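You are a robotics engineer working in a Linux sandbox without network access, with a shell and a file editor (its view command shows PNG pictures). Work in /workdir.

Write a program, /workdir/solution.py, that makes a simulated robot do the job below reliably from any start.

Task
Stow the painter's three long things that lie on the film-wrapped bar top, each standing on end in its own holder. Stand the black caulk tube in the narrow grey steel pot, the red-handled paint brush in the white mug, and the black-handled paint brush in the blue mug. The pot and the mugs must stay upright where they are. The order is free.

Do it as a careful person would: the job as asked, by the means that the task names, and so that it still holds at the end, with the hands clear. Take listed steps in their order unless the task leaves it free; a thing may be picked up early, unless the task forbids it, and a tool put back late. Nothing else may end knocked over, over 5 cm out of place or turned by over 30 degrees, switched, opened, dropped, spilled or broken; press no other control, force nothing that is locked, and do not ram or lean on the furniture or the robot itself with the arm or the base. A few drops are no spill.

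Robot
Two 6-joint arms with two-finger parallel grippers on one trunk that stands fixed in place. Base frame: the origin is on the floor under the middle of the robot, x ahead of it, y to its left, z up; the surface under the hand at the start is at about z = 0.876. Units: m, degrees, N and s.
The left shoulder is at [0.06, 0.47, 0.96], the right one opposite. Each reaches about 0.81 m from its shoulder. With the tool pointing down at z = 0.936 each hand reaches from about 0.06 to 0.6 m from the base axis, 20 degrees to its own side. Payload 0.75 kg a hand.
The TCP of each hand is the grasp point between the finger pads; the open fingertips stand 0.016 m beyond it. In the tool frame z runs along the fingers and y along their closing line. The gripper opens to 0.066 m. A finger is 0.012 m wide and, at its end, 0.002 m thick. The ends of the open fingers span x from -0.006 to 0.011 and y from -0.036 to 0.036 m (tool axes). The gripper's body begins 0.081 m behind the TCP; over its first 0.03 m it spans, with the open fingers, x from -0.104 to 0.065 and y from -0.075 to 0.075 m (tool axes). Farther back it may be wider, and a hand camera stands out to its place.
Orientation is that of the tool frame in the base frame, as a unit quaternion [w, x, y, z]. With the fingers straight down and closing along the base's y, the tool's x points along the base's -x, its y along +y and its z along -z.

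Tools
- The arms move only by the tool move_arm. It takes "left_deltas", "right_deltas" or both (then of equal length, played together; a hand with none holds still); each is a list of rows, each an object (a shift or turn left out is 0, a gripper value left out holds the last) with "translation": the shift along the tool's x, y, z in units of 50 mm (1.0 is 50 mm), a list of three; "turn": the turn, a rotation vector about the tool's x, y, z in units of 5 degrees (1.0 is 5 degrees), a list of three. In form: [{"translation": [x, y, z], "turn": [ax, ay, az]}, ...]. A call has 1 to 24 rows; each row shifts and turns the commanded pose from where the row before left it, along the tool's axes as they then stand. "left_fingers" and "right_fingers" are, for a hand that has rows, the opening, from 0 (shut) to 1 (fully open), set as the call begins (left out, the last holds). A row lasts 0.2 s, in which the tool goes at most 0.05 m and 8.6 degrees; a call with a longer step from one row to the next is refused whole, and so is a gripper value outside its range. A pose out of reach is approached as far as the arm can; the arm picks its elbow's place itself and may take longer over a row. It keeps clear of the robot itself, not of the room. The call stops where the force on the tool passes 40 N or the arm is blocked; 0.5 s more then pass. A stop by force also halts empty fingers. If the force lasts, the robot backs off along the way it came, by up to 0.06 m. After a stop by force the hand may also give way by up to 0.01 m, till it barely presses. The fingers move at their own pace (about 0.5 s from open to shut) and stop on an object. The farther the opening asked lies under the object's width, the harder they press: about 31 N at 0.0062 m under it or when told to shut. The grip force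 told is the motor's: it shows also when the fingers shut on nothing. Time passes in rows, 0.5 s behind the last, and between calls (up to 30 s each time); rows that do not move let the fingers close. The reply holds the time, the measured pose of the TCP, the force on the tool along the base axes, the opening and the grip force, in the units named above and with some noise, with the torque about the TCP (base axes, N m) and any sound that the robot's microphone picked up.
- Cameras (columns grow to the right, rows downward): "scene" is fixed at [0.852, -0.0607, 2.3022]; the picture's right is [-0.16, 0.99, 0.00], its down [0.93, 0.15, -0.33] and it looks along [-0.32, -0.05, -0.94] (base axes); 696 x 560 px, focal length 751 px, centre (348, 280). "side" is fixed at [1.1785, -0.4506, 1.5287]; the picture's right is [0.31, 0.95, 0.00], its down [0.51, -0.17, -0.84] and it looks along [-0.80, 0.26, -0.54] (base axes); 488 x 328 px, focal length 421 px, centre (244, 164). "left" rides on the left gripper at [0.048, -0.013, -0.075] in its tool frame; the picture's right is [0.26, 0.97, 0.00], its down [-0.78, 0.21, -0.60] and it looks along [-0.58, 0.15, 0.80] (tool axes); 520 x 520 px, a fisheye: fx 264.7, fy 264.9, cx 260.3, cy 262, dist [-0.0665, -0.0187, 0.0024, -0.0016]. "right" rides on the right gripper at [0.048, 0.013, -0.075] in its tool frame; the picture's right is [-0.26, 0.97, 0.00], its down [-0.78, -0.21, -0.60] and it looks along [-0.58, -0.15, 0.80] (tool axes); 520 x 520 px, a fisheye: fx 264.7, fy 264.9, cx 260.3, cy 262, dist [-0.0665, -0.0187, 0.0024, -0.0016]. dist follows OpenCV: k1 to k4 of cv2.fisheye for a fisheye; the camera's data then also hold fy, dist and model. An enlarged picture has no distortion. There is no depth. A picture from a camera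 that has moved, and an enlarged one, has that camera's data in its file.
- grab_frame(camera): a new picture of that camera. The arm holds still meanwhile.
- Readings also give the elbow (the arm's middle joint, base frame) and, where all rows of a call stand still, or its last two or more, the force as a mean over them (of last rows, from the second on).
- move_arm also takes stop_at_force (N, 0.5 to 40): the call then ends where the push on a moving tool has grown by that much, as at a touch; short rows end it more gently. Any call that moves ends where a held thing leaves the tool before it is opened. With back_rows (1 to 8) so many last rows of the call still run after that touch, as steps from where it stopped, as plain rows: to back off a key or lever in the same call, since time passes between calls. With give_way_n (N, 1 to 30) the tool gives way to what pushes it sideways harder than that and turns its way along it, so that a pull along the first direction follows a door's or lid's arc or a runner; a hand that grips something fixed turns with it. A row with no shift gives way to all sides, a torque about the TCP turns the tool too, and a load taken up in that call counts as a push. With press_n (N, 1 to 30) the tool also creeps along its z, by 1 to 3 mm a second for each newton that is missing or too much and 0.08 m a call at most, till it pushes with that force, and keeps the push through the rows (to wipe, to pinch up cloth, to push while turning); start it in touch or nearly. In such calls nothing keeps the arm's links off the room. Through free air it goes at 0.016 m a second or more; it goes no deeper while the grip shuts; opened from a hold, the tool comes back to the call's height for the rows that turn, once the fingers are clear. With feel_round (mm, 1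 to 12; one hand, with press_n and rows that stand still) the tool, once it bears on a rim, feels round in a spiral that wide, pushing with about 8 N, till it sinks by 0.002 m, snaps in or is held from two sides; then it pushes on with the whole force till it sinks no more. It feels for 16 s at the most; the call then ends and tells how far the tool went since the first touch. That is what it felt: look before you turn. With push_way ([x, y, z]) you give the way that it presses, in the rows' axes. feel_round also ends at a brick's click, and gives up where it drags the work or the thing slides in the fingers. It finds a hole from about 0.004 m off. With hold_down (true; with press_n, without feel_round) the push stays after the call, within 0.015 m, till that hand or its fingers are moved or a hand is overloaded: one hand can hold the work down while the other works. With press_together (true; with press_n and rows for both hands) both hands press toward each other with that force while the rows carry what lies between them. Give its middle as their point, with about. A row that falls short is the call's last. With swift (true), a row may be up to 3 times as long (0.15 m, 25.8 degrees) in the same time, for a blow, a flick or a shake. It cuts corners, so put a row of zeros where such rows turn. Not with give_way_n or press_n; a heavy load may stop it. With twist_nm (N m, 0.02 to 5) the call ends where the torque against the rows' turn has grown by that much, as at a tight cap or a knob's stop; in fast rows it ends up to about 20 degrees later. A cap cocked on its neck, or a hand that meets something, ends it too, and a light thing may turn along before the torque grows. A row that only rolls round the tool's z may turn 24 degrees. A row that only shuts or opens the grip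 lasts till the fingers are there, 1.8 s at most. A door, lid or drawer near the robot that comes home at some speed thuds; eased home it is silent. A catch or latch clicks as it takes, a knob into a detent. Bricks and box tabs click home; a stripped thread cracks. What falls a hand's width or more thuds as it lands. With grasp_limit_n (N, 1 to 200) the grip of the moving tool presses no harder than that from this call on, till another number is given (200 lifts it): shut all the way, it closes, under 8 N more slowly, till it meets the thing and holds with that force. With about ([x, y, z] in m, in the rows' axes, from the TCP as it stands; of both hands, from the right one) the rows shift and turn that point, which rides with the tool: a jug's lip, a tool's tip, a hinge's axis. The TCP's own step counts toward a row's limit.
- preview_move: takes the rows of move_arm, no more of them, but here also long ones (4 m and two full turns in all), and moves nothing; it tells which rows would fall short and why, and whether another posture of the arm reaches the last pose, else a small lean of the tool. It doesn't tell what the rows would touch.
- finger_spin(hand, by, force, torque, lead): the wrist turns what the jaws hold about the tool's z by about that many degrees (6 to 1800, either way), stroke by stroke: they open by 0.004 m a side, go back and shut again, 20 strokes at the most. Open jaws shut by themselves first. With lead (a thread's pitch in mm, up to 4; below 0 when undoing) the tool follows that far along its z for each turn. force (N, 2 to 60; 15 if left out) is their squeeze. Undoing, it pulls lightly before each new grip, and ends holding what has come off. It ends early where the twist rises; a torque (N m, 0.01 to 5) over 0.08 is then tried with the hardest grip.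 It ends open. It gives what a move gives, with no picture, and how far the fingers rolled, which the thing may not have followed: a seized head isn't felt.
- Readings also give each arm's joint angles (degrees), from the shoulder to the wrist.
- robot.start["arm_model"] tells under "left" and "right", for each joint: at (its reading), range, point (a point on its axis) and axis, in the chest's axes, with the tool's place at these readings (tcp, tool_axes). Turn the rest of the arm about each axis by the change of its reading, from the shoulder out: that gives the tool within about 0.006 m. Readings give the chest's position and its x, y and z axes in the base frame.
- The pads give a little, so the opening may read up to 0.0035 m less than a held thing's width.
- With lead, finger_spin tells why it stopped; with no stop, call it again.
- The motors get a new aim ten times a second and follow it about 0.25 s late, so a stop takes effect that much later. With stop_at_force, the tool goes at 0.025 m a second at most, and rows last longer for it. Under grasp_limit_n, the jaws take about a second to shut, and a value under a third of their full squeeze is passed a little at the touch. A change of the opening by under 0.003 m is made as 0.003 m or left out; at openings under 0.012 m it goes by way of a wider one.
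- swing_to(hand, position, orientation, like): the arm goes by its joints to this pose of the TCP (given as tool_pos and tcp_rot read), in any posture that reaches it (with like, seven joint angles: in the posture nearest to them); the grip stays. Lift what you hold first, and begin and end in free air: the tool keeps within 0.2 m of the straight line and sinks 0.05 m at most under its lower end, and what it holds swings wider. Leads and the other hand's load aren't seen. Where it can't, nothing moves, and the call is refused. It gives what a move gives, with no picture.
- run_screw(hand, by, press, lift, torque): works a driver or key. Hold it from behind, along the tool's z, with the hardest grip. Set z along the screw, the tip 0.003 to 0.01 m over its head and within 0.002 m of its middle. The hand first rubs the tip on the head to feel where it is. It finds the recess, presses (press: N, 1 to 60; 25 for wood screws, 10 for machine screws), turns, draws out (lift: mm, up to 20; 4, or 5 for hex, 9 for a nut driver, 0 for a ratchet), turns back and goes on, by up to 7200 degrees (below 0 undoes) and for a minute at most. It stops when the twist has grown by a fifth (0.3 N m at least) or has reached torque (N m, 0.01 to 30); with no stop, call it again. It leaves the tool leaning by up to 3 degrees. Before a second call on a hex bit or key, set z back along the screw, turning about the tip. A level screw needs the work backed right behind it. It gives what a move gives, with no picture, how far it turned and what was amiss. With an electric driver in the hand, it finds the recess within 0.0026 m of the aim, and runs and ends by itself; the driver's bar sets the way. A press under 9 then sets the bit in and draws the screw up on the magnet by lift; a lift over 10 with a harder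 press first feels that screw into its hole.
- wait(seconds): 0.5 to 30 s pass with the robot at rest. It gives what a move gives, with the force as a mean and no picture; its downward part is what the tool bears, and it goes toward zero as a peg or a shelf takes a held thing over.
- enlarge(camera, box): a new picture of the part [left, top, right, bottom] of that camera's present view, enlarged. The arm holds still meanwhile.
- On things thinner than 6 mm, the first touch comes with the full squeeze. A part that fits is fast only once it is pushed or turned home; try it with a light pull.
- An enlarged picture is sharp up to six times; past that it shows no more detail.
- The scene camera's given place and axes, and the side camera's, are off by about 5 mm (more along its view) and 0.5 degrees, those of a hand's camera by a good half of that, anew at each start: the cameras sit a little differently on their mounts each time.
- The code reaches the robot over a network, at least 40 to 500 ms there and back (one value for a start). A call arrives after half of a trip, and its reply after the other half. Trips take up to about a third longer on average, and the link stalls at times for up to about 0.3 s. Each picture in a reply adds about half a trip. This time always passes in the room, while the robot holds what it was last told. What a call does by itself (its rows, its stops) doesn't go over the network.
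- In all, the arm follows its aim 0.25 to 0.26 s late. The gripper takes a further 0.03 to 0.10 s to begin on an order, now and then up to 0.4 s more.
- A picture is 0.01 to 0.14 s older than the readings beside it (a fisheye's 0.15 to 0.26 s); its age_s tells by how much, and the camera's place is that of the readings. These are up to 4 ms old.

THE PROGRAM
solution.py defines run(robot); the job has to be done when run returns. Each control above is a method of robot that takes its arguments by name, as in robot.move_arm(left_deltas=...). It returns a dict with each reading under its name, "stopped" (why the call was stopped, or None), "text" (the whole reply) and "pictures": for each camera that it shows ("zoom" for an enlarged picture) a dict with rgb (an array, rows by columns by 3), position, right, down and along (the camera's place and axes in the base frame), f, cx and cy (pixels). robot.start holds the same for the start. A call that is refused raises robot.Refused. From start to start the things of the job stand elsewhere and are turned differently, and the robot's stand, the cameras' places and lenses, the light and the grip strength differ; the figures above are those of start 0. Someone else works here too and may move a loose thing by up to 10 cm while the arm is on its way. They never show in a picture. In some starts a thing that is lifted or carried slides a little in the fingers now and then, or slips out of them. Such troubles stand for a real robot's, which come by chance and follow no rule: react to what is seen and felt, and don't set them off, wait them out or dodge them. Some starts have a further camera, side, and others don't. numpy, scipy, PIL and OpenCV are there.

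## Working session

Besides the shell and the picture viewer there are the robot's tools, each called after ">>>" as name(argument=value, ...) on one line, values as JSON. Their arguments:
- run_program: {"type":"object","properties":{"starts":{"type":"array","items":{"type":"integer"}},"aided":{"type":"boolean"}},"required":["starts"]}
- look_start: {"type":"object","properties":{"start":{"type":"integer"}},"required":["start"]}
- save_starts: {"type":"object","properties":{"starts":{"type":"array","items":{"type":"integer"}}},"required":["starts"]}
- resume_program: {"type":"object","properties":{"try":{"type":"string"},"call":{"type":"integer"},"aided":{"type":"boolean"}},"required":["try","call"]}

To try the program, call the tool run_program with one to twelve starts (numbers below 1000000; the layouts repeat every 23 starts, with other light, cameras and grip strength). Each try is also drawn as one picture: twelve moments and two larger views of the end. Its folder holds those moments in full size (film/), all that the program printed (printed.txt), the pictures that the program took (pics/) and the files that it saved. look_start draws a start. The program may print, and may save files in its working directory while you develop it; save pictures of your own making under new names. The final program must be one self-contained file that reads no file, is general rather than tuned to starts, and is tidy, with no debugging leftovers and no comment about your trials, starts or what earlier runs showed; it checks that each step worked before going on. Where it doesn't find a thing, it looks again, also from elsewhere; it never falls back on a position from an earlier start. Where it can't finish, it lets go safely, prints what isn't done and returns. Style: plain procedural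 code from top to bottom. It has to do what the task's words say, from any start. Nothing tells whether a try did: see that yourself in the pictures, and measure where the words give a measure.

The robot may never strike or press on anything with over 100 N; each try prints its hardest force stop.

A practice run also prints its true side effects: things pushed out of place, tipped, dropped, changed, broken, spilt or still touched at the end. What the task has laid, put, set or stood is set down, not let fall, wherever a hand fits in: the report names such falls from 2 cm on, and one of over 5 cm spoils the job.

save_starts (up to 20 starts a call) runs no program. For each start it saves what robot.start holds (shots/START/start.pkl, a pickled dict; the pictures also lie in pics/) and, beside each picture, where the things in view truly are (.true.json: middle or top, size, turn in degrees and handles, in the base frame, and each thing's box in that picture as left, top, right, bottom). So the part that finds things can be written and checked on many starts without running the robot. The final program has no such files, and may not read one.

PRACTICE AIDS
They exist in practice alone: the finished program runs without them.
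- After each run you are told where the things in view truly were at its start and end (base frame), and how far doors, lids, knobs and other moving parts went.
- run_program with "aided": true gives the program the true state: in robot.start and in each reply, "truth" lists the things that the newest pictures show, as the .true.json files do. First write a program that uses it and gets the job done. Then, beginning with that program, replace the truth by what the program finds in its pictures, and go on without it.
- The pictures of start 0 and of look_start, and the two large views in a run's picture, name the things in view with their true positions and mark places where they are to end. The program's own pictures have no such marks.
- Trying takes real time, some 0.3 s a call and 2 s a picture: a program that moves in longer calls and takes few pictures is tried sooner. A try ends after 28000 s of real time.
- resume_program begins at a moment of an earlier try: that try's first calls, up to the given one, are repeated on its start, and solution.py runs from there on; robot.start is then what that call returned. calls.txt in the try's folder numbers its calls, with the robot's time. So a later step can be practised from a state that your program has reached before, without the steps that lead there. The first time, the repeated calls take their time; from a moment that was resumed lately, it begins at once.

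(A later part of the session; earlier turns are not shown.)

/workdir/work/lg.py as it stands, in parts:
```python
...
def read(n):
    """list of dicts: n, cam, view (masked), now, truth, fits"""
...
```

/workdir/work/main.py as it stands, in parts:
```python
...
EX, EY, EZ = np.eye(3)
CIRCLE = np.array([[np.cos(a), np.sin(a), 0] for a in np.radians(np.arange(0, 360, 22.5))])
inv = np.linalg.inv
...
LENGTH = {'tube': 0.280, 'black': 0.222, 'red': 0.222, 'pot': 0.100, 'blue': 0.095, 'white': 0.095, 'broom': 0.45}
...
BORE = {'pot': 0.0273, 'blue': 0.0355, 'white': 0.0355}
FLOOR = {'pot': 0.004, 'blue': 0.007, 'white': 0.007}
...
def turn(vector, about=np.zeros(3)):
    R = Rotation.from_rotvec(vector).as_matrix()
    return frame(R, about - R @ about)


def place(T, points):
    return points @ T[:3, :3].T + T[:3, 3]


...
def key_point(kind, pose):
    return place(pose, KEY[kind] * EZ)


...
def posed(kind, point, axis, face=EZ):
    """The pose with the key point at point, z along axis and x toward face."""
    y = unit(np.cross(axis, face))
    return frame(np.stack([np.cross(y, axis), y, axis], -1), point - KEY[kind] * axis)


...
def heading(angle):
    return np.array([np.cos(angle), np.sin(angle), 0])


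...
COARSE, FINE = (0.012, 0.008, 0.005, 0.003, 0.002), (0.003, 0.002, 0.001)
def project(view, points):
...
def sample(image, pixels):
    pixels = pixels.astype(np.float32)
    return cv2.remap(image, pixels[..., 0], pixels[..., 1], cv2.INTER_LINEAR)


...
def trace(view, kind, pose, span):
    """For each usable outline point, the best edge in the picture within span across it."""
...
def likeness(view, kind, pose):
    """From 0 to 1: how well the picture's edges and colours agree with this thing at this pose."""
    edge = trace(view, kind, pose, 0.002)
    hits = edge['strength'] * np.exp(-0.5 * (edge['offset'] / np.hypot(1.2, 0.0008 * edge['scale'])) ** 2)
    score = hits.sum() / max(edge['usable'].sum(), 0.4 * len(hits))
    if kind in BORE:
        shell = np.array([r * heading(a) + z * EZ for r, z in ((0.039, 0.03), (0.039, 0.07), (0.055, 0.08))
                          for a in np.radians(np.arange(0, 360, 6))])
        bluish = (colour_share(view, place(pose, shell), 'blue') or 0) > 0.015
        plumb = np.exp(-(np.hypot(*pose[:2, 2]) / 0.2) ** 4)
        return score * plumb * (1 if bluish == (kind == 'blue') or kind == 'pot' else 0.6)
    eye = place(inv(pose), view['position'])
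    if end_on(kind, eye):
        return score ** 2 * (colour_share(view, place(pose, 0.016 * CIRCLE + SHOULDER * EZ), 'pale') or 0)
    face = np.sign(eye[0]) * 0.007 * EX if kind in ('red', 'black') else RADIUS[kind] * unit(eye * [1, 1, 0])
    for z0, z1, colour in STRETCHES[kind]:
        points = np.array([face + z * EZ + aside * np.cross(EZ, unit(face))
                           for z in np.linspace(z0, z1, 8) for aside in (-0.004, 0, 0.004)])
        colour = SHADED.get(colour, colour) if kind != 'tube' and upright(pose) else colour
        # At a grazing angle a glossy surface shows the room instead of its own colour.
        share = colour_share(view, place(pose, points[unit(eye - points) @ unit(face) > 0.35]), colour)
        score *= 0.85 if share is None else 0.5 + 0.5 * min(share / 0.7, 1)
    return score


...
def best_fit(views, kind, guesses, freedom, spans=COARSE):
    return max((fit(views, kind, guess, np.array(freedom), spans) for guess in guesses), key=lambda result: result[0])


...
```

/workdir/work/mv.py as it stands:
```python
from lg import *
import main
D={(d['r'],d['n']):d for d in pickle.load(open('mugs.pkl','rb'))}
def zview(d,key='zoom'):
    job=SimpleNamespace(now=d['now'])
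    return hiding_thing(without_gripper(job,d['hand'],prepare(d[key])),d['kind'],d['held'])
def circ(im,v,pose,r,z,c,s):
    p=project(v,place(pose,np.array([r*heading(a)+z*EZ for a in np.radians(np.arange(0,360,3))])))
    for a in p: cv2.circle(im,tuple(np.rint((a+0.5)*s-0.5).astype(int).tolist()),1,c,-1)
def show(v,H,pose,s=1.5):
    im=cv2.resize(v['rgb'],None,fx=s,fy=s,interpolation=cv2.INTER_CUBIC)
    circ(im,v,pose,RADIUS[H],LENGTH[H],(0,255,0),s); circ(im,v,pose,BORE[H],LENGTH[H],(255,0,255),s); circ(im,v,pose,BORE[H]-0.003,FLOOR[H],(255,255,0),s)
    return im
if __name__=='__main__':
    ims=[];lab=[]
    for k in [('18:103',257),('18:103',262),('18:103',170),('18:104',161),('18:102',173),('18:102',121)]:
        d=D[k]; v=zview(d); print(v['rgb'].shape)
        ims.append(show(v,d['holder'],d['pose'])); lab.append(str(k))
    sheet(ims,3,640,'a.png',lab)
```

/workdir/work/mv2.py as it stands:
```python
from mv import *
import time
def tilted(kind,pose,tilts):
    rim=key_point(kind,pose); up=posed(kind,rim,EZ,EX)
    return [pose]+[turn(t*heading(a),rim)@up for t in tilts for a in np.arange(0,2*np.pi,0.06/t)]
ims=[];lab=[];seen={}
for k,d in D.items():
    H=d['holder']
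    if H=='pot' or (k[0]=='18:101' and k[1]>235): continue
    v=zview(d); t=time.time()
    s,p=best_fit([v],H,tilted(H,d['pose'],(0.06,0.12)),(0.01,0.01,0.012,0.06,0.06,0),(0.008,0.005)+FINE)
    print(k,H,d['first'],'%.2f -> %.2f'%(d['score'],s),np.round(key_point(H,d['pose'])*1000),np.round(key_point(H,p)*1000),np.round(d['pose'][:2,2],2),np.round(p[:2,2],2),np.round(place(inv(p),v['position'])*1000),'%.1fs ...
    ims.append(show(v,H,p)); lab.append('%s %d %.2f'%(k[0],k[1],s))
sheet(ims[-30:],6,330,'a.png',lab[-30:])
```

View /workdir/work/a.png

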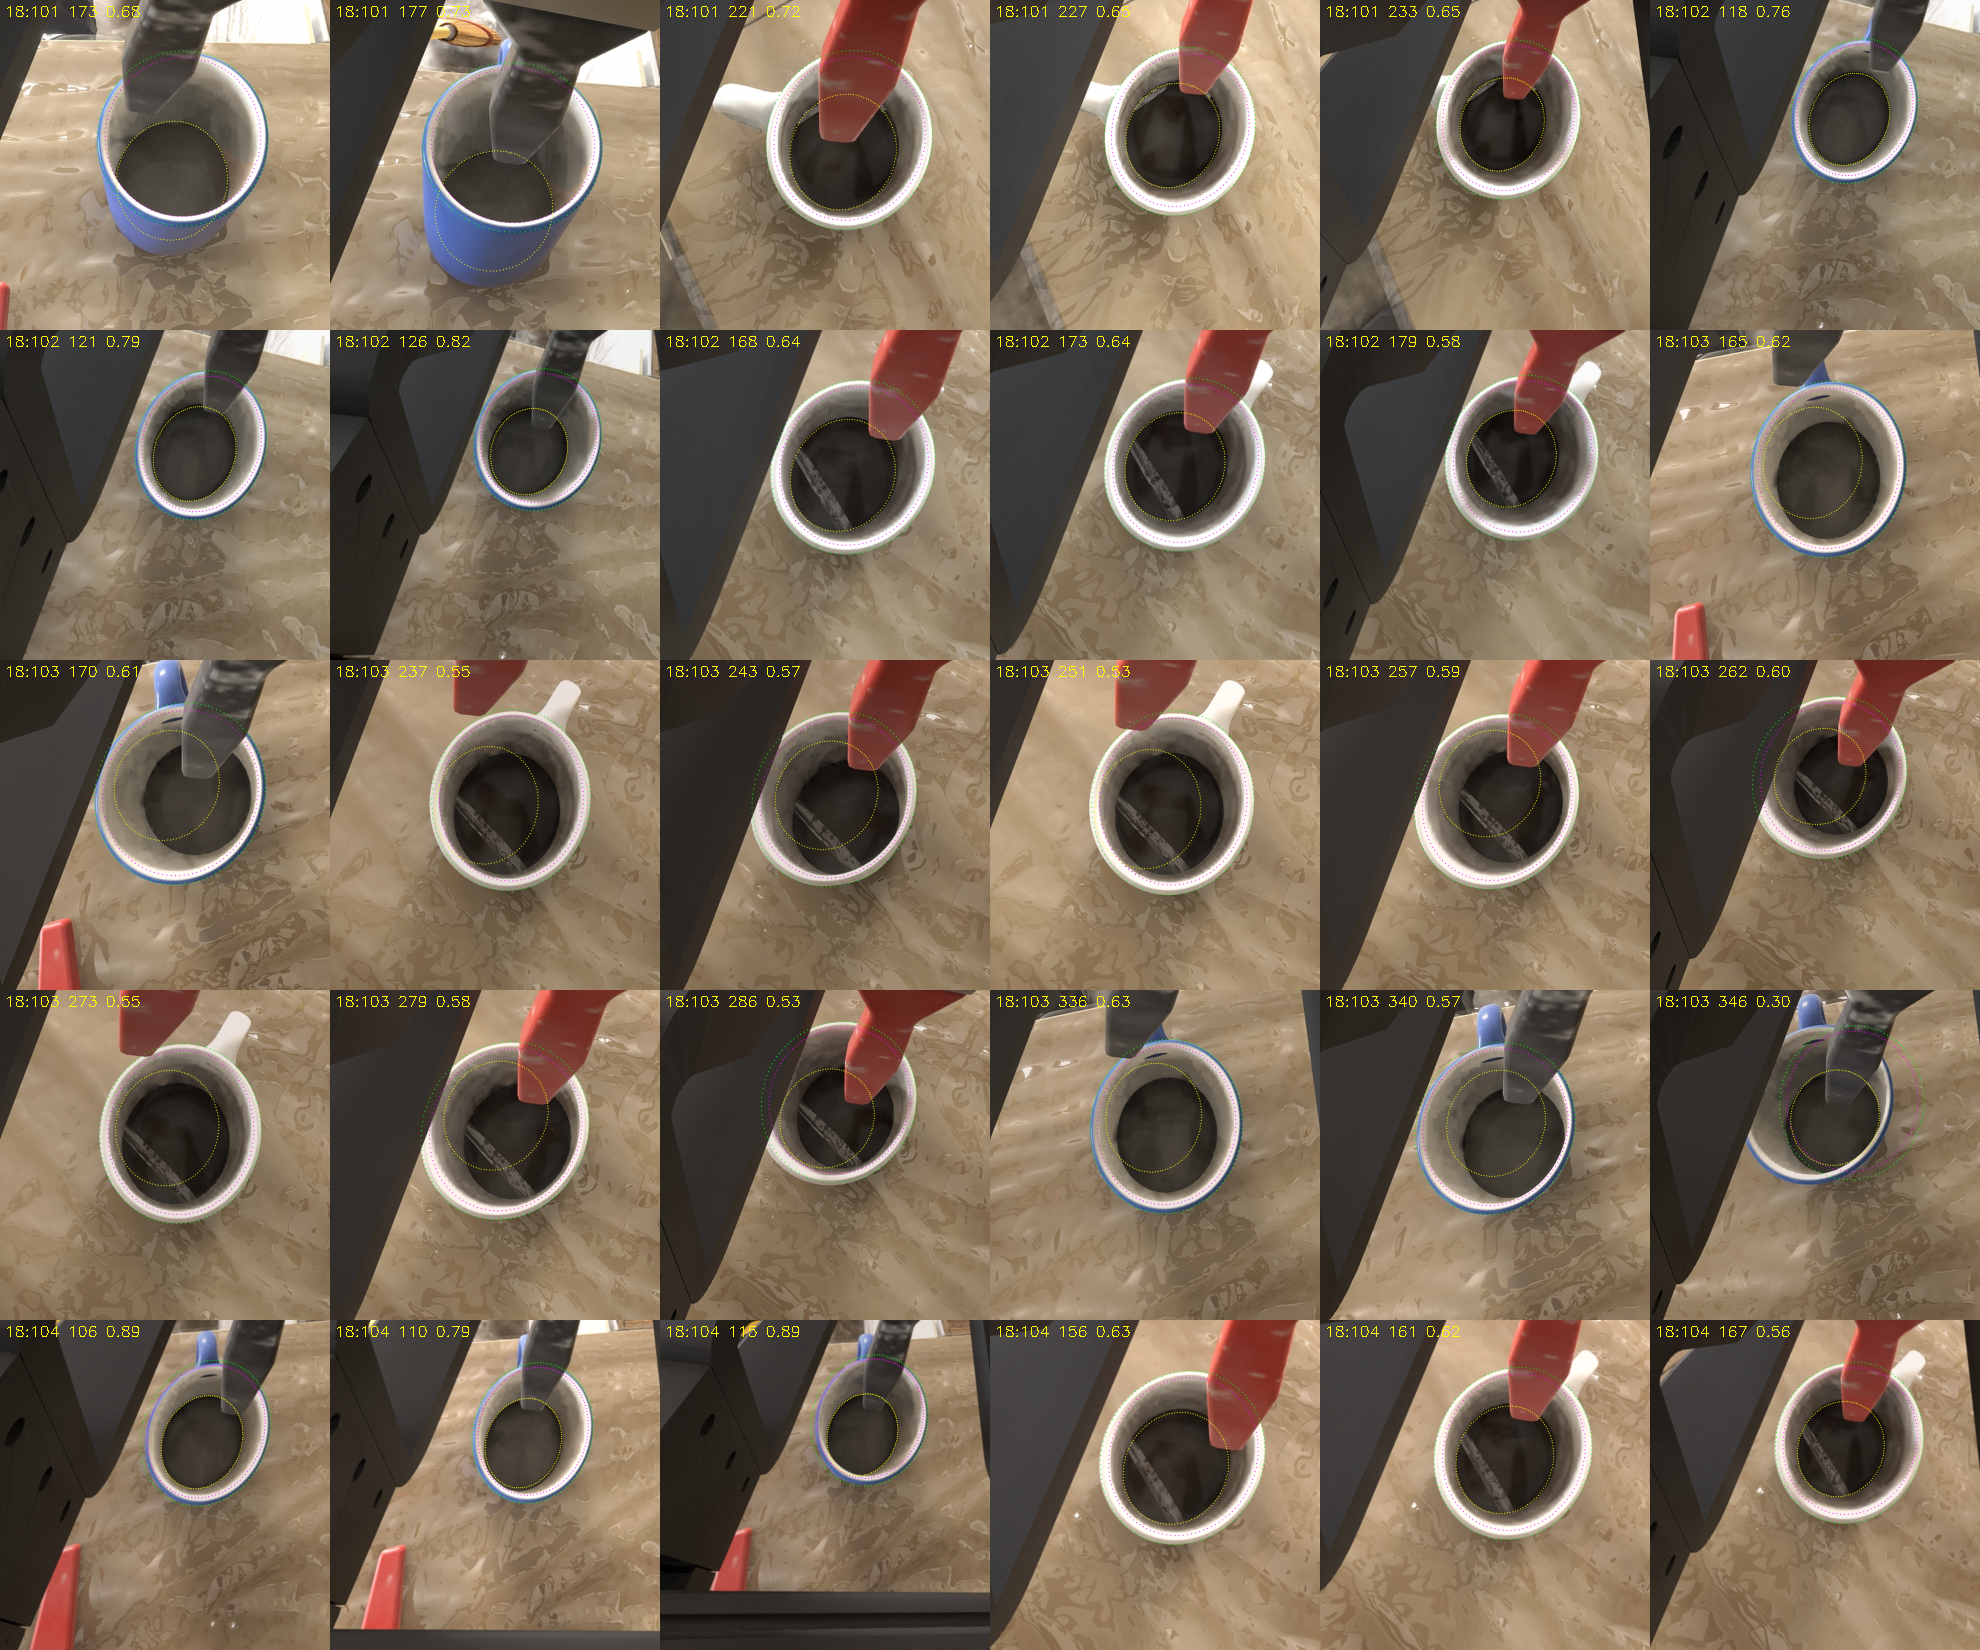

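```bash
cd /workdir/work; sed -i 's|plumb = np.exp(-(np.hypot(\*pose\[:2, 2\]) / 0.2) \*\* 4)|plumb = np.exp(-(np.hypot(*pose[:2, 2]) / 0.45) ** 4)|' main.py; grep -n "plumb =" main.py; sed -i 's/(0.06,0.12)/(0.06,0.12,0.18,0.24)/; s/(0.008,0.005)+FINE/COARSE[:3]+FINE/' mv2.py; OMP_NUM_THREADS=1 python3 mv2.py | grep -E "18:103|14:|18:104"
```

```text
361:        plumb = np.exp(-(np.hypot(*pose[:2, 2]) / 0.45) ** 4)
('14:1', 83) blue True 0.84 -> 0.70 [582.  69. 970.] [582.  69. 970.] [ 0.01 -0.02] [ 0.01 -0.02] [-101.   13.  353.] 1.0s
('14:1', 87) blue False 0.77 -> 0.79 [581.  68. 970.] [582.  68. 967.] [ 0.01 -0.02] [ 0.02 -0.01] [-110.   21.  328.] 1.0s
('14:1', 94) blue False 0.71 -> 0.78 [581.  71. 970.] [584.  70. 963.] [ 0.01 -0.02] [ 0.02 -0.02] [-116.   17.  280.] 1.0s
('14:1', 187) white True 0.53 -> 0.59 [458. 311. 970.] [461. 312. 952.] [-0.2  -0.09] [ 0.1  -0.02] [-106.  -44.  365.] 1.0s
('14:1', 193) white False 0.35 -> 0.71 [451. 317. 969.] [456. 323. 945.] [-0.2  -0.09] [ 0.16 -0.01] [-183.  -71.  292.] 0.9s
('14:1', 199) white False 0.27 -> 0.52 [451. 320. 969.] [447. 323. 959.] [-0.2  -0.09] [ 0.22 -0.04] [-174.  -59.  226.] 0.9s
('14:4', 143) blue True 0.74 -> 0.76 [596. 143. 992.] [595. 143. 991.] [ 0.04 -0.  ] [-0.06  0.03] [-24.   7. 340.] 0.9s
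('14:4', 148) blue False 0.70 -> 0.79 [596. 143. 992.] [595. 143. 991.] [ 0.04 -0.  ] [-0.05  0.04] [-27.   1. 330.] 0.9s
('14:4', 153) blue False 0.71 -> 0.79 [593. 144. 992.] [591. 144. 988.] [ 0.04 -0.  ] [-0.03  0.04] [-28.   0. 281.] 1.0s
('14:4', 197) white True 0.55 -> 0.62 [494. 389. 969.] [491. 389. 974.] [-0.25 -0.14] [-0.03  0.02] [-86. -55. 345.] 1.0s
('14:4', 203) white False 0.32 -> 0.64 [493. 389. 969.] [489. 388. 965.] [-0.25 -0.14] [-0.01  0.03] [-152.  -97.  272.] 1.0s
('14:4', 209) white False 0.25 -> 0.59 [490. 390. 968.] [484. 388. 966.] [-0.25 -0.14] [0.03 0.04] [-145.  -91.  216.] 0.9s
('14:10', 134) blue True 0.94 -> 0.78 [601. 170. 983.] [601. 170. 983.] [-0.04 -0.04] [-0.04 -0.03] [-47.  13. 347.] 0.9s
('14:10', 138) blue False 0.92 -> 0.83 [601. 168. 983.] [601. 168. 982.] [-0.04 -0.04] [-0.04 -0.04] [-53.   8. 322.] 1.0s
('14:10', 143) blue False 0.88 -> 0.83 [601. 166. 982.] [601. 166. 982.] [-0.04 -0.04] [-0.05 -0.05] [-54.   8. 274.] 1.0s
('14:10', 210) white True 0.57 -> 0.56 [495. 417. 962.] [490. 416. 974.] [-0.23 -0.17] [ 0.   -0.06] [-87. -52. 348.] 1.1s
('14:10', 217) white False 0.27 -> 0.68 [503. 419. 965.] [492. 413. 974.] [-0.23 -0.17] [-0.01 -0.06] [-146.  -85.  270.] 1.2s
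('14:10', 227) white True 0.59 -> 0.62 [495. 417. 962.] [490. 416. 974.] [-0.24 -0.16] [ 0.   -0.06] [-90. -48. 353.] 1.0s
('14:10', 233) white False 0.26 -> 0.67 [503. 419. 965.] [492. 413. 974.] [-0.24 -0.16] [-0.01 -0.06] [-152.  -82.  272.] 1.1s
('14:10', 243) white True 0.74 -> 0.61 [489. 416. 974.] [489. 416. 974.] [ 0.   -0.05] [ 0.   -0.05] [-89. -55. 354.] 1.2s
('14:10', 248) white False 0.74 -> 0.64 [490. 414. 974.] [490. 414. 974.] [ 0.   -0.05] [ 0.   -0.06] [-94. -63. 320.] 1.0s
('14:10', 253) white False 0.69 -> 0.67 [491. 412. 974.] [492. 412. 973.] [ 0.   -0.05] [-0.   -0.06] [-93. -63. 275.] 0.9s
('18:103', 165) blue True 0.51 -> 0.75 [584.  92. 979.] [584.  93. 978.] [0.05 0.01] [0.09 0.16] [-27.   7. 370.] 0.9s
('18:103', 170) blue False 0.35 -> 0.73 [586.  96. 979.] [587.  97. 983.] [0.05 0.01] [0.09 0.16] [-19. -26. 327.] 0.8s
('18:103', 237) white True 0.46 -> 0.65 [498. 337. 969.] [497. 337. 970.] [-0.   -0.01] [-0.01  0.18] [-30. -17. 376.] 0.9s
('18:103', 243) white False 0.24 -> 0.63 [493. 342. 969.] [492. 343. 963.] [-0.   -0.01] [-0.    0.14] [-19. -40. 344.] 0.9s
('18:103', 251) white True 0.53 -> 0.64 [497. 336. 970.] [496. 337. 969.] [0.08 0.04] [0.   0.17] [-27. -13. 376.] 0.9s
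('18:103', 257) white False 0.35 -> 0.68 [493. 342. 970.] [492. 340. 966.] [0.08 0.04] [0.   0.17] [  3. -33. 345.] 0.9s
('18:103', 262) white False 0.18 -> 0.70 [491. 341. 970.] [493. 348. 965.] [0.08 0.04] [-0.07 -0.2 ] [  9.  49. 296.] 0.8s
('18:103', 273) white True 0.43 -> 0.66 [497. 336. 968.] [496. 335. 970.] [0.04 0.04] [0.01 0.18] [-30.  -9. 383.] 0.9s
('18:103', 279) white False 0.39 -> 0.67 [492. 341. 968.] [491. 339. 965.] [0.04 0.04] [-0.08 -0.16] [ 14.  48. 343.] 0.8s
('18:103', 286) white False 0.23 -> 0.68 [492. 342. 968.] [492. 353. 966.] [0.04 0.03] [0.   0.17] [-17. -33. 297.] 0.9s
('18:103', 336) blue True 0.39 -> 0.75 [585.  92. 978.] [585.  94. 978.] [ 0.01 -0.  ] [0.09 0.16] [-22.   5. 365.] 0.8s
('18:103', 340) blue False 0.33 -> 0.75 [585. 100. 978.] [583.  99. 971.] [ 0.01 -0.  ] [0.09 0.15] [-34. -28. 344.] 0.8s
('18:103', 346) blue False 0.25 -> 0.71 [588.  97. 978.] [593. 112. 972.] [ 0.01 -0.  ] [0.08 0.15] [-41. -24. 296.] 0.9s
('18:104', 106) blue True 0.62 -> 0.89 [600.  73. 996.] [600.  73. 995.] [-0.02 -0.02] [-0.03 -0.02] [-26.  14. 340.] 0.9s
('18:104', 110) blue False 0.50 -> 0.80 [598.  73. 996.] [599.  71. 986.] [-0.02 -0.02] [-0.05 -0.03] [-26.  27. 327.] 0.9s
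('18:104', 115) blue False 0.58 -> 0.89 [597.  72. 996.] [598.  71. 991.] [-0.02 -0.02] [-0.03 -0.02] [-35.  22. 287.] 0.8s
('18:104', 156) white True 0.50 -> 0.63 [486. 318. 976.] [485. 316. 978.] [ 0.03 -0.01] [ 0.03 -0.03] [-30.  -4. 365.] 0.9s
('18:104', 161) white False 0.45 -> 0.62 [487. 316. 976.] [485. 315. 978.] [ 0.03 -0.01] [ 0.04 -0.04] [-26.   3. 335.] 0.9s
('18:104', 167) white False 0.48 -> 0.57 [488. 314. 976.] [486. 313. 977.] [ 0.03 -0.01] [ 0.02 -0.05] [-23.   4. 287.] 0.9s
```

View /workdir/work/a.png

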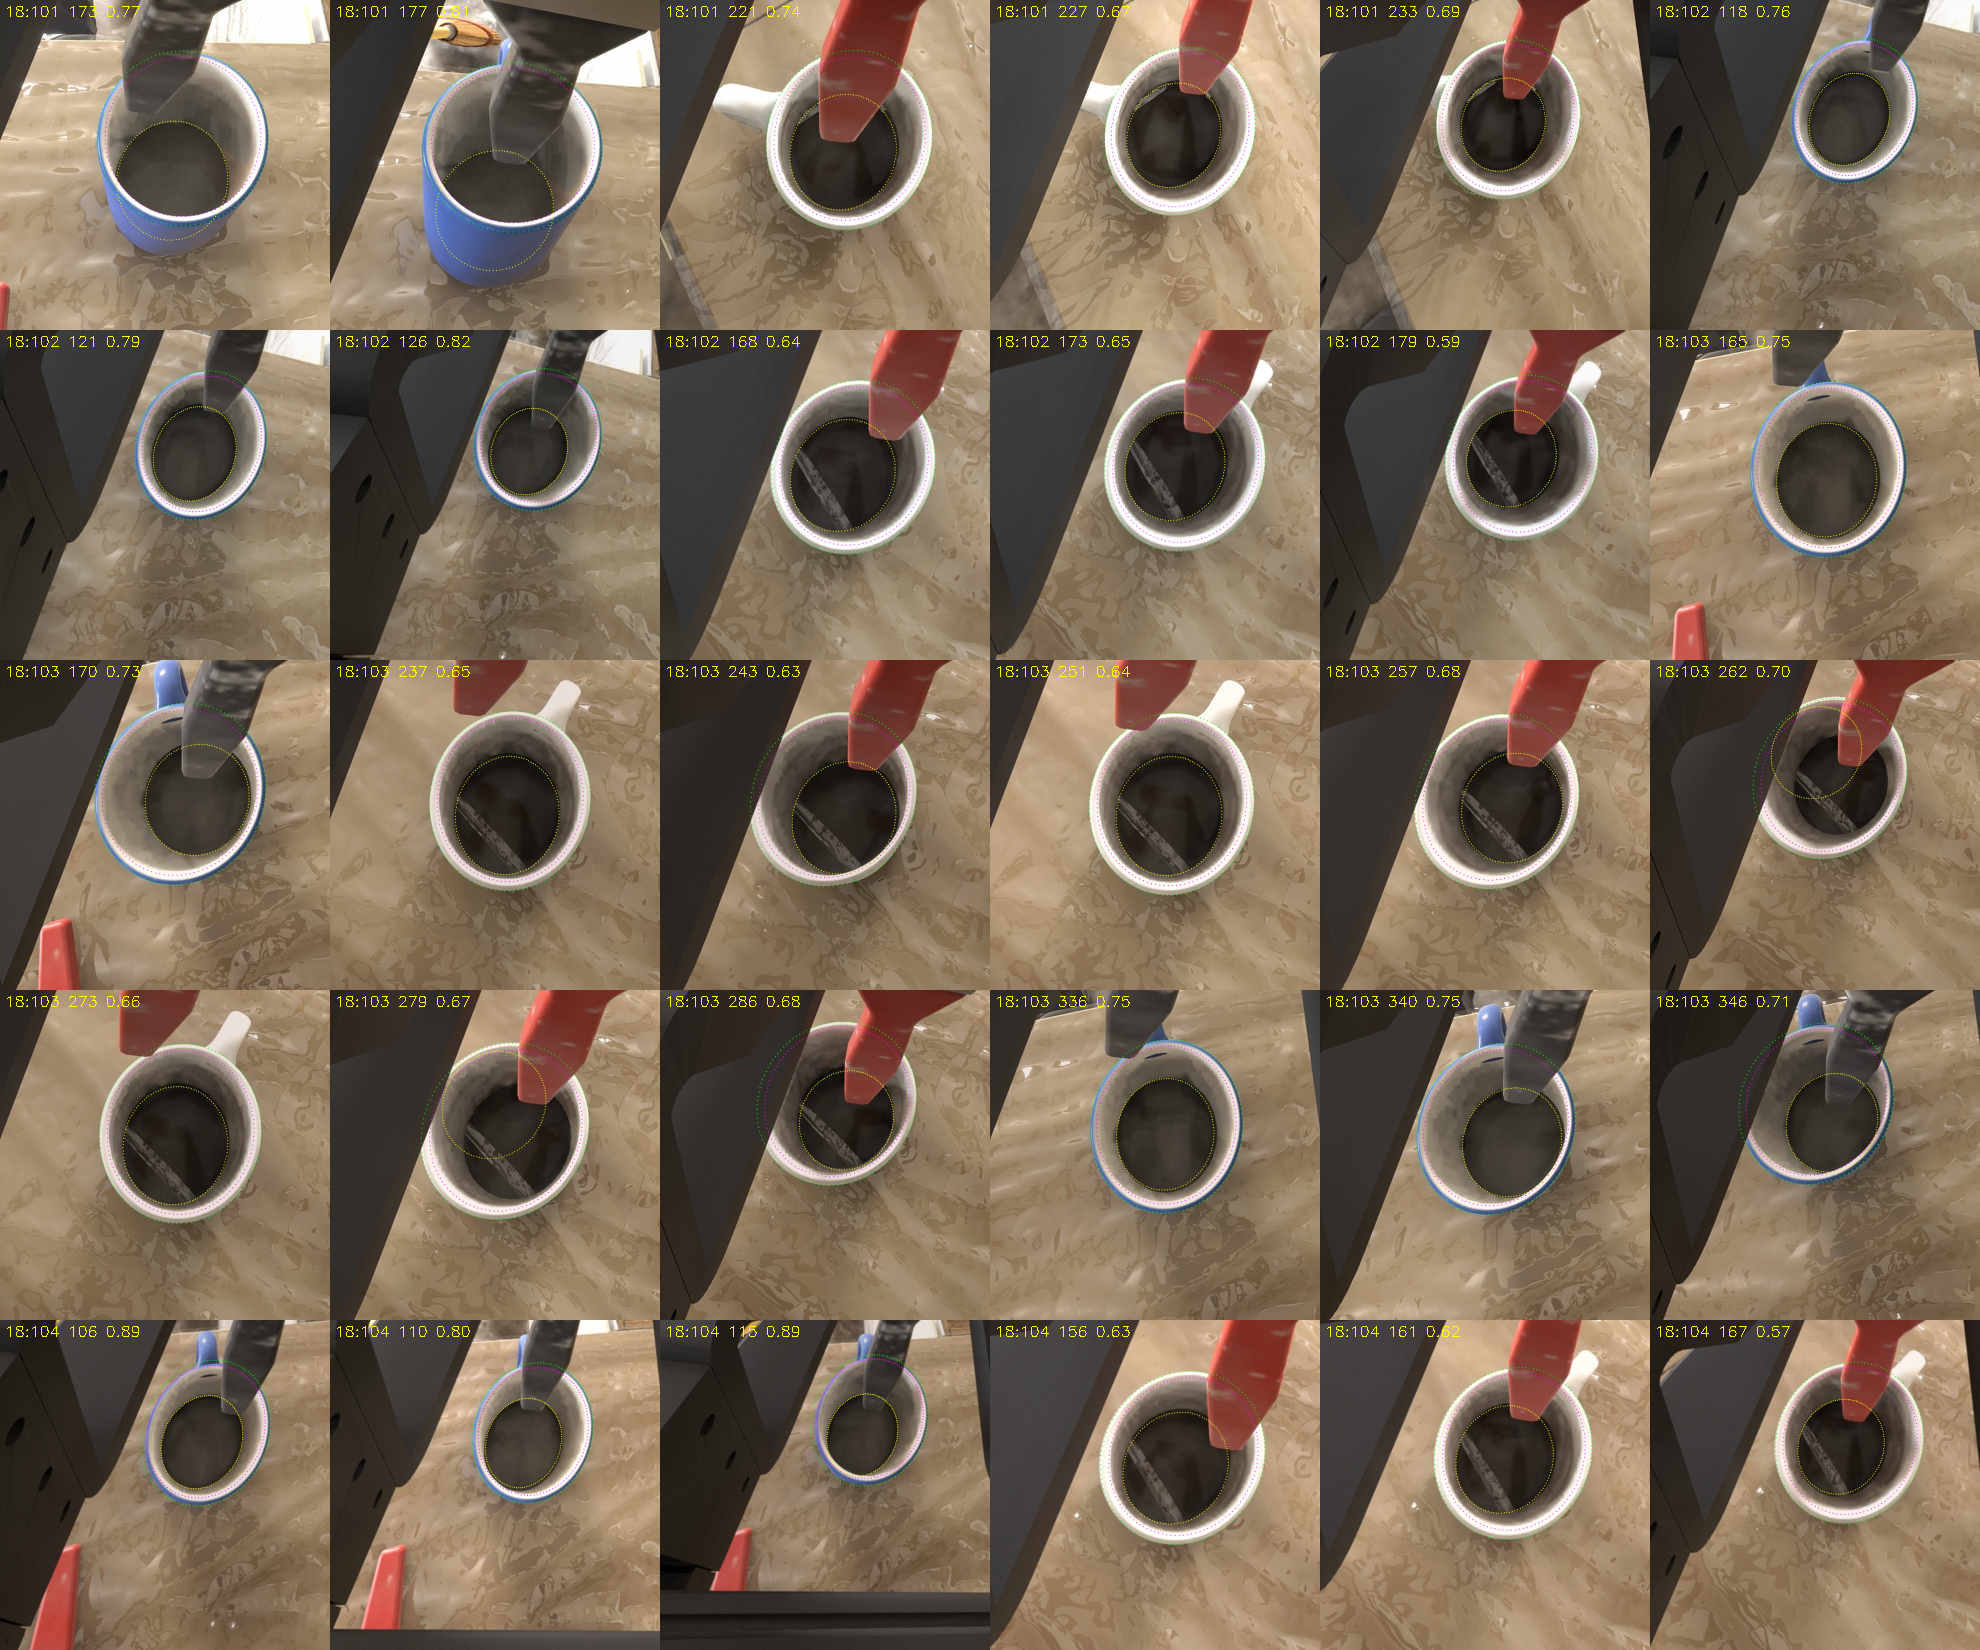

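```bash
cd /workdir/work; cat > q2.py <<'E'
from mv import *
# floor / inner wall brightness at the fitted poses
for k,d in D.items():
    H=d['holder']
    if H=='pot' or (k[0]=='18:101' and k[1]>235) or k[0] in('14:1','14:4','18:103') and H=='white' or k[0]=='18:103' or (k[0]=='14:10' and 200<k[1]<240): continue
    for key in ('zoom','wide'):
        v=zview(d,key); p=d['pose']; eye=place(inv(p),v['position'])
        out=[]
        for pts in (np.vstack([r*CIRCLE for r in (0.008,0.016,0.026)])+FLOOR[H]*EZ, np.vstack([0.0345*CIRCLE+z*EZ for z in (0.03,0.05,0.07)])):
            seen=np.hypot(*(pts+(eye-pts)*(LENGTH[H]-pts[:,2:])/(eye[2]-pts[:,2:]))[:,:2].T)<BORE[H]-0.003
            px=project(v,place(p,pts[seen]))[None]
            if not seen.any(): out.append('-'); continue
            ok=sample(v['clear'],px)[0]>0.99
            val=sample(v['features'],px)[0][ok]
            out.append('%2d %s'%(ok.sum(),np.round(np.percentile(val[:,0],[10,50,90]),2)) if ok.any() else '-')
        print(k,H,key,*out,sep='   ')
E
python3 q2.py | awk 'NR%3!=0' | head -60
```

```text
('14:1', 83)   blue   zoom   34 [0.38 0.46 0.57]   21 [0.56 0.7  0.88]
('14:1', 83)   blue   wide   34 [0.25 0.4  0.45]   19 [0.43 0.55 0.9 ]
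('14:1', 87)   blue   wide   24 [0.31 0.38 0.43]   11 [0.61 0.82 1.04]
('14:1', 94)   blue   zoom    5 [0.34 0.4  0.43]   10 [0.45 0.65 0.78]
('14:4', 143)   blue   zoom   46 [0.33 0.42 0.49]   25 [0.21 0.76 1.05]
('14:4', 143)   blue   wide   46 [0.41 0.54 0.6 ]   24 [0.55 1.   1.24]
('14:4', 148)   blue   wide   48 [0.4  0.49 0.56]   17 [0.64 0.98 1.23]
('14:4', 153)   blue   zoom   47 [0.3  0.39 0.47]   16 [0.45 0.7  0.91]
('14:10', 134)   blue   zoom   48 [0.34 0.46 0.5 ]   21 [0.67 0.84 0.97]
('14:10', 134)   blue   wide   48 [0.32 0.47 0.52]   18 [0.73 0.97 1.15]
('14:10', 138)   blue   wide   45 [0.27 0.46 0.5 ]   15 [0.62 0.87 1.09]
('14:10', 143)   blue   zoom   41 [0.29 0.41 0.48]   15 [0.54 0.69 0.81]
('14:10', 243)   white   zoom   34 [0.2  0.32 0.4 ]   13 [0.4  0.57 0.88]
('14:10', 243)   white   wide   33 [0.14 0.29 0.36]   11 [0.46 0.61 0.79]
('14:10', 248)   white   wide   20 [0.16 0.26 0.33]    9 [0.44 0.62 0.93]
('14:10', 253)   white   zoom    2 [0.19 0.2  0.2 ]   12 [0.45 0.69 0.79]
('18:101', 127)   blue   zoom   40 [0.35 0.45 0.49]   20 [0.52 0.71 0.82]
('18:101', 127)   blue   wide   40 [0.29 0.52 0.57]   20 [0.57 0.89 1.05]
('18:101', 131)   blue   wide   21 [0.37 0.47 0.51]   11 [0.74 0.99 1.17]
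('18:101', 138)   blue   zoom   41 [0.35 0.44 0.5 ]   16 [0.51 0.7  0.8 ]
('18:101', 142)   blue   zoom   25 [0.37 0.41 0.48]   15 [0.51 0.73 0.83]
('18:101', 142)   blue   wide   25 [0.34 0.48 0.54]   12 [0.71 0.99 1.17]
('18:101', 150)   blue   wide   42 [0.31 0.5  0.56]   14 [0.63 0.91 1.16]
('18:101', 154)   blue   zoom   23 [0.37 0.42 0.46]   14 [0.54 0.73 0.83]
('18:101', 161)   blue   zoom   41 [0.35 0.44 0.5 ]   15 [0.52 0.74 0.82]
('18:101', 161)   blue   wide   40 [0.3  0.46 0.57]   14 [0.62 0.86 1.12]
('18:101', 164)   blue   wide   31 [0.37 0.49 0.54]   12 [0.71 0.9  1.11]
('18:101', 173)   blue   zoom   42 [0.34 0.44 0.49]   17 [0.51 0.65 0.8 ]
('18:101', 177)   blue   zoom   24 [0.37 0.4  0.47]   14 [0.52 0.75 0.79]
('18:101', 177)   blue   wide   23 [0.39 0.48 0.53]   10 [0.71 0.93 1.14]
('18:101', 221)   white   wide   22 [0.26 0.32 0.38]   19 [0.73 0.88 1.14]
('18:101', 227)   white   zoom   45 [0.19 0.28 0.4 ]   28 [0.55 0.68 0.84]
('18:101', 233)   white   zoom   41 [0.17 0.25 0.37]   27 [0.45 0.55 0.7 ]
('18:101', 233)   white   wide   39 [0.18 0.23 0.37]   27 [0.54 0.66 0.86]
('18:102', 118)   blue   wide   48 [0.34 0.48 0.56]   21 [0.75 1.02 1.35]
('18:102', 121)   blue   zoom   47 [0.36 0.44 0.51]   23 [0.7  0.91 1.09]
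('18:102', 126)   blue   zoom   41 [0.37 0.44 0.5 ]   17 [0.62 0.77 0.99]
('18:102', 126)   blue   wide   40 [0.3  0.45 0.52]   17 [0.62 0.81 1.08]
('18:102', 168)   white   wide   43 [0.24 0.32 0.45]   17 [0.68 0.8  0.98]
('18:102', 173)   white   zoom   44 [0.19 0.29 0.55]   27 [0.5  0.67 0.88]
('18:102', 179)   white   zoom   41 [0.17 0.28 0.41]   30 [0.44 0.63 0.76]
('18:102', 179)   white   wide   40 [0.18 0.28 0.44]   27 [0.49 0.72 1.03]
('18:104', 106)   blue   wide   42 [0.35 0.44 0.49]   14 [0.79 0.96 1.18]
('18:104', 110)   blue   zoom   46 [0.39 0.49 0.53]   23 [0.81 0.96 1.31]
('18:104', 115)   blue   zoom   45 [0.38 0.49 0.55]   15 [0.65 0.83 1.04]
('18:104', 115)   blue   wide   44 [0.25 0.42 0.47]   15 [0.58 0.76 0.99]
('18:104', 156)   white   wide   39 [0.24 0.33 0.45]    9 [0.69 0.8  0.96]
('18:104', 161)   white   zoom   45 [0.22 0.3  0.37]   27 [0.51 0.64 0.9 ]
('18:104', 167)   white   zoom   43 [0.19 0.29 0.35]   32 [0.47 0.59 0.73]
('18:104', 167)   white   wide   40 [0.21 0.29 0.42]   28 [0.52 0.73 0.93]
```

```bash
cd /workdir/work; cat > mv3.py <<'E'
from mv import *
import inspect
src=open('main.py').read()
def tilted(kind,pose,tilts):
    rim=key_point(kind,pose); up=posed(kind,rim,EZ,EX)
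    return [pose]+[turn(t*heading(a),rim)@up for t in tilts for a in np.arange(0,2*np.pi,0.06/t)]
ref={}
for k,d in D.items():
    H=d['holder']
    if H=='pot' or (k[0]=='18:101' and 145<k[1]<200) or (k[0]=='18:101' and k[1]>235) or k in(('18:103',262),('18:103',279)): continue
    v=zview(d)
    ref[k]=(v,best_fit([v],H,tilted(H,d['pose'],(0.06,0.12,0.18)),(0.01,0.01,0.012,0.06,0.06,0),COARSE[:3]+FINE)[1])
pickle.dump({k:p for k,(v,p) in ref.items()},open('mugref.pkl','wb'))
# residuals per part
for H in ('white','blue'):
    R={}
    for k,(v,p) in ref.items():
        if D[k]['holder']!=H: continue
        eye=place(inv(p),v['position']); beside=np.hypot(*eye[:2])>0.051
        e=trace(v,H,p,0.003); P=e['points']; r=np.hypot(P[:,0],P[:,1]); off=e['offset']/e['scale']*1000
        for name,m in (('rim',(P[:,2]>0.0949)&(r>0.038)),('bore',(P[:,2]>0.0949)&(r<0.038)),('floor',(P[:,2]<0.01)&(r<0.035)),('base',(P[:,2]<0.005)&(r>0.035)),('flank',(P[:,2]>0.011)&(P[:,2]<0.0949))):
            m=m&e['usable']
            if m.any(): R.setdefault((name,beside),[]).append((np.median(off[m]),np.std(off[m]),e['strength'][m].mean()))
    for k,x in R.items(): print(H,k,len(x),np.round(np.mean(x,0),2),np.round(np.std(x,0),2))
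E
OMP_NUM_THREADS=1 python3 mv3.py
```

```text
white ('rim', np.True_) 13 [0.02 0.43 0.84] [0.09 0.26 0.12]
white ('bore', np.True_) 13 [0.03 0.16 1.  ] [0.05 0.06 0.  ]
white ('floor', np.True_) 7 [0.23 0.79 0.22] [0.82 0.3  0.03]
white ('base', np.True_) 13 [-0.    0.49  0.41] [0.74 0.5  0.15]
white ('flank', np.True_) 13 [0.23 0.97 0.38] [0.46 0.58 0.15]
white ('rim', np.False_) 15 [-0.02  0.17  0.88] [0.03 0.09 0.05]
white ('floor', np.False_) 15 [1.   0.98 0.59] [0.47 0.14 0.05]
blue ('rim', np.True_) 9 [0.13 0.25 0.98] [0.07 0.09 0.03]
blue ('bore', np.True_) 9 [0.01 0.1  1.  ] [0.02 0.04 0.  ]
blue ('floor', np.True_) 9 [0.29 0.78 0.4 ] [0.3  0.25 0.23]
blue ('base', np.True_) 9 [-0.06  0.32  0.85] [0.11 0.04 0.05]
blue ('flank', np.True_) 9 [-0.36  0.73  0.89] [0.29 0.23 0.09]
blue ('rim', np.False_) 15 [-0.01  0.22  0.97] [0.02 0.09 0.04]
blue ('floor', np.False_) 15 [0.77 0.87 0.82] [0.4  0.3  0.04]
```

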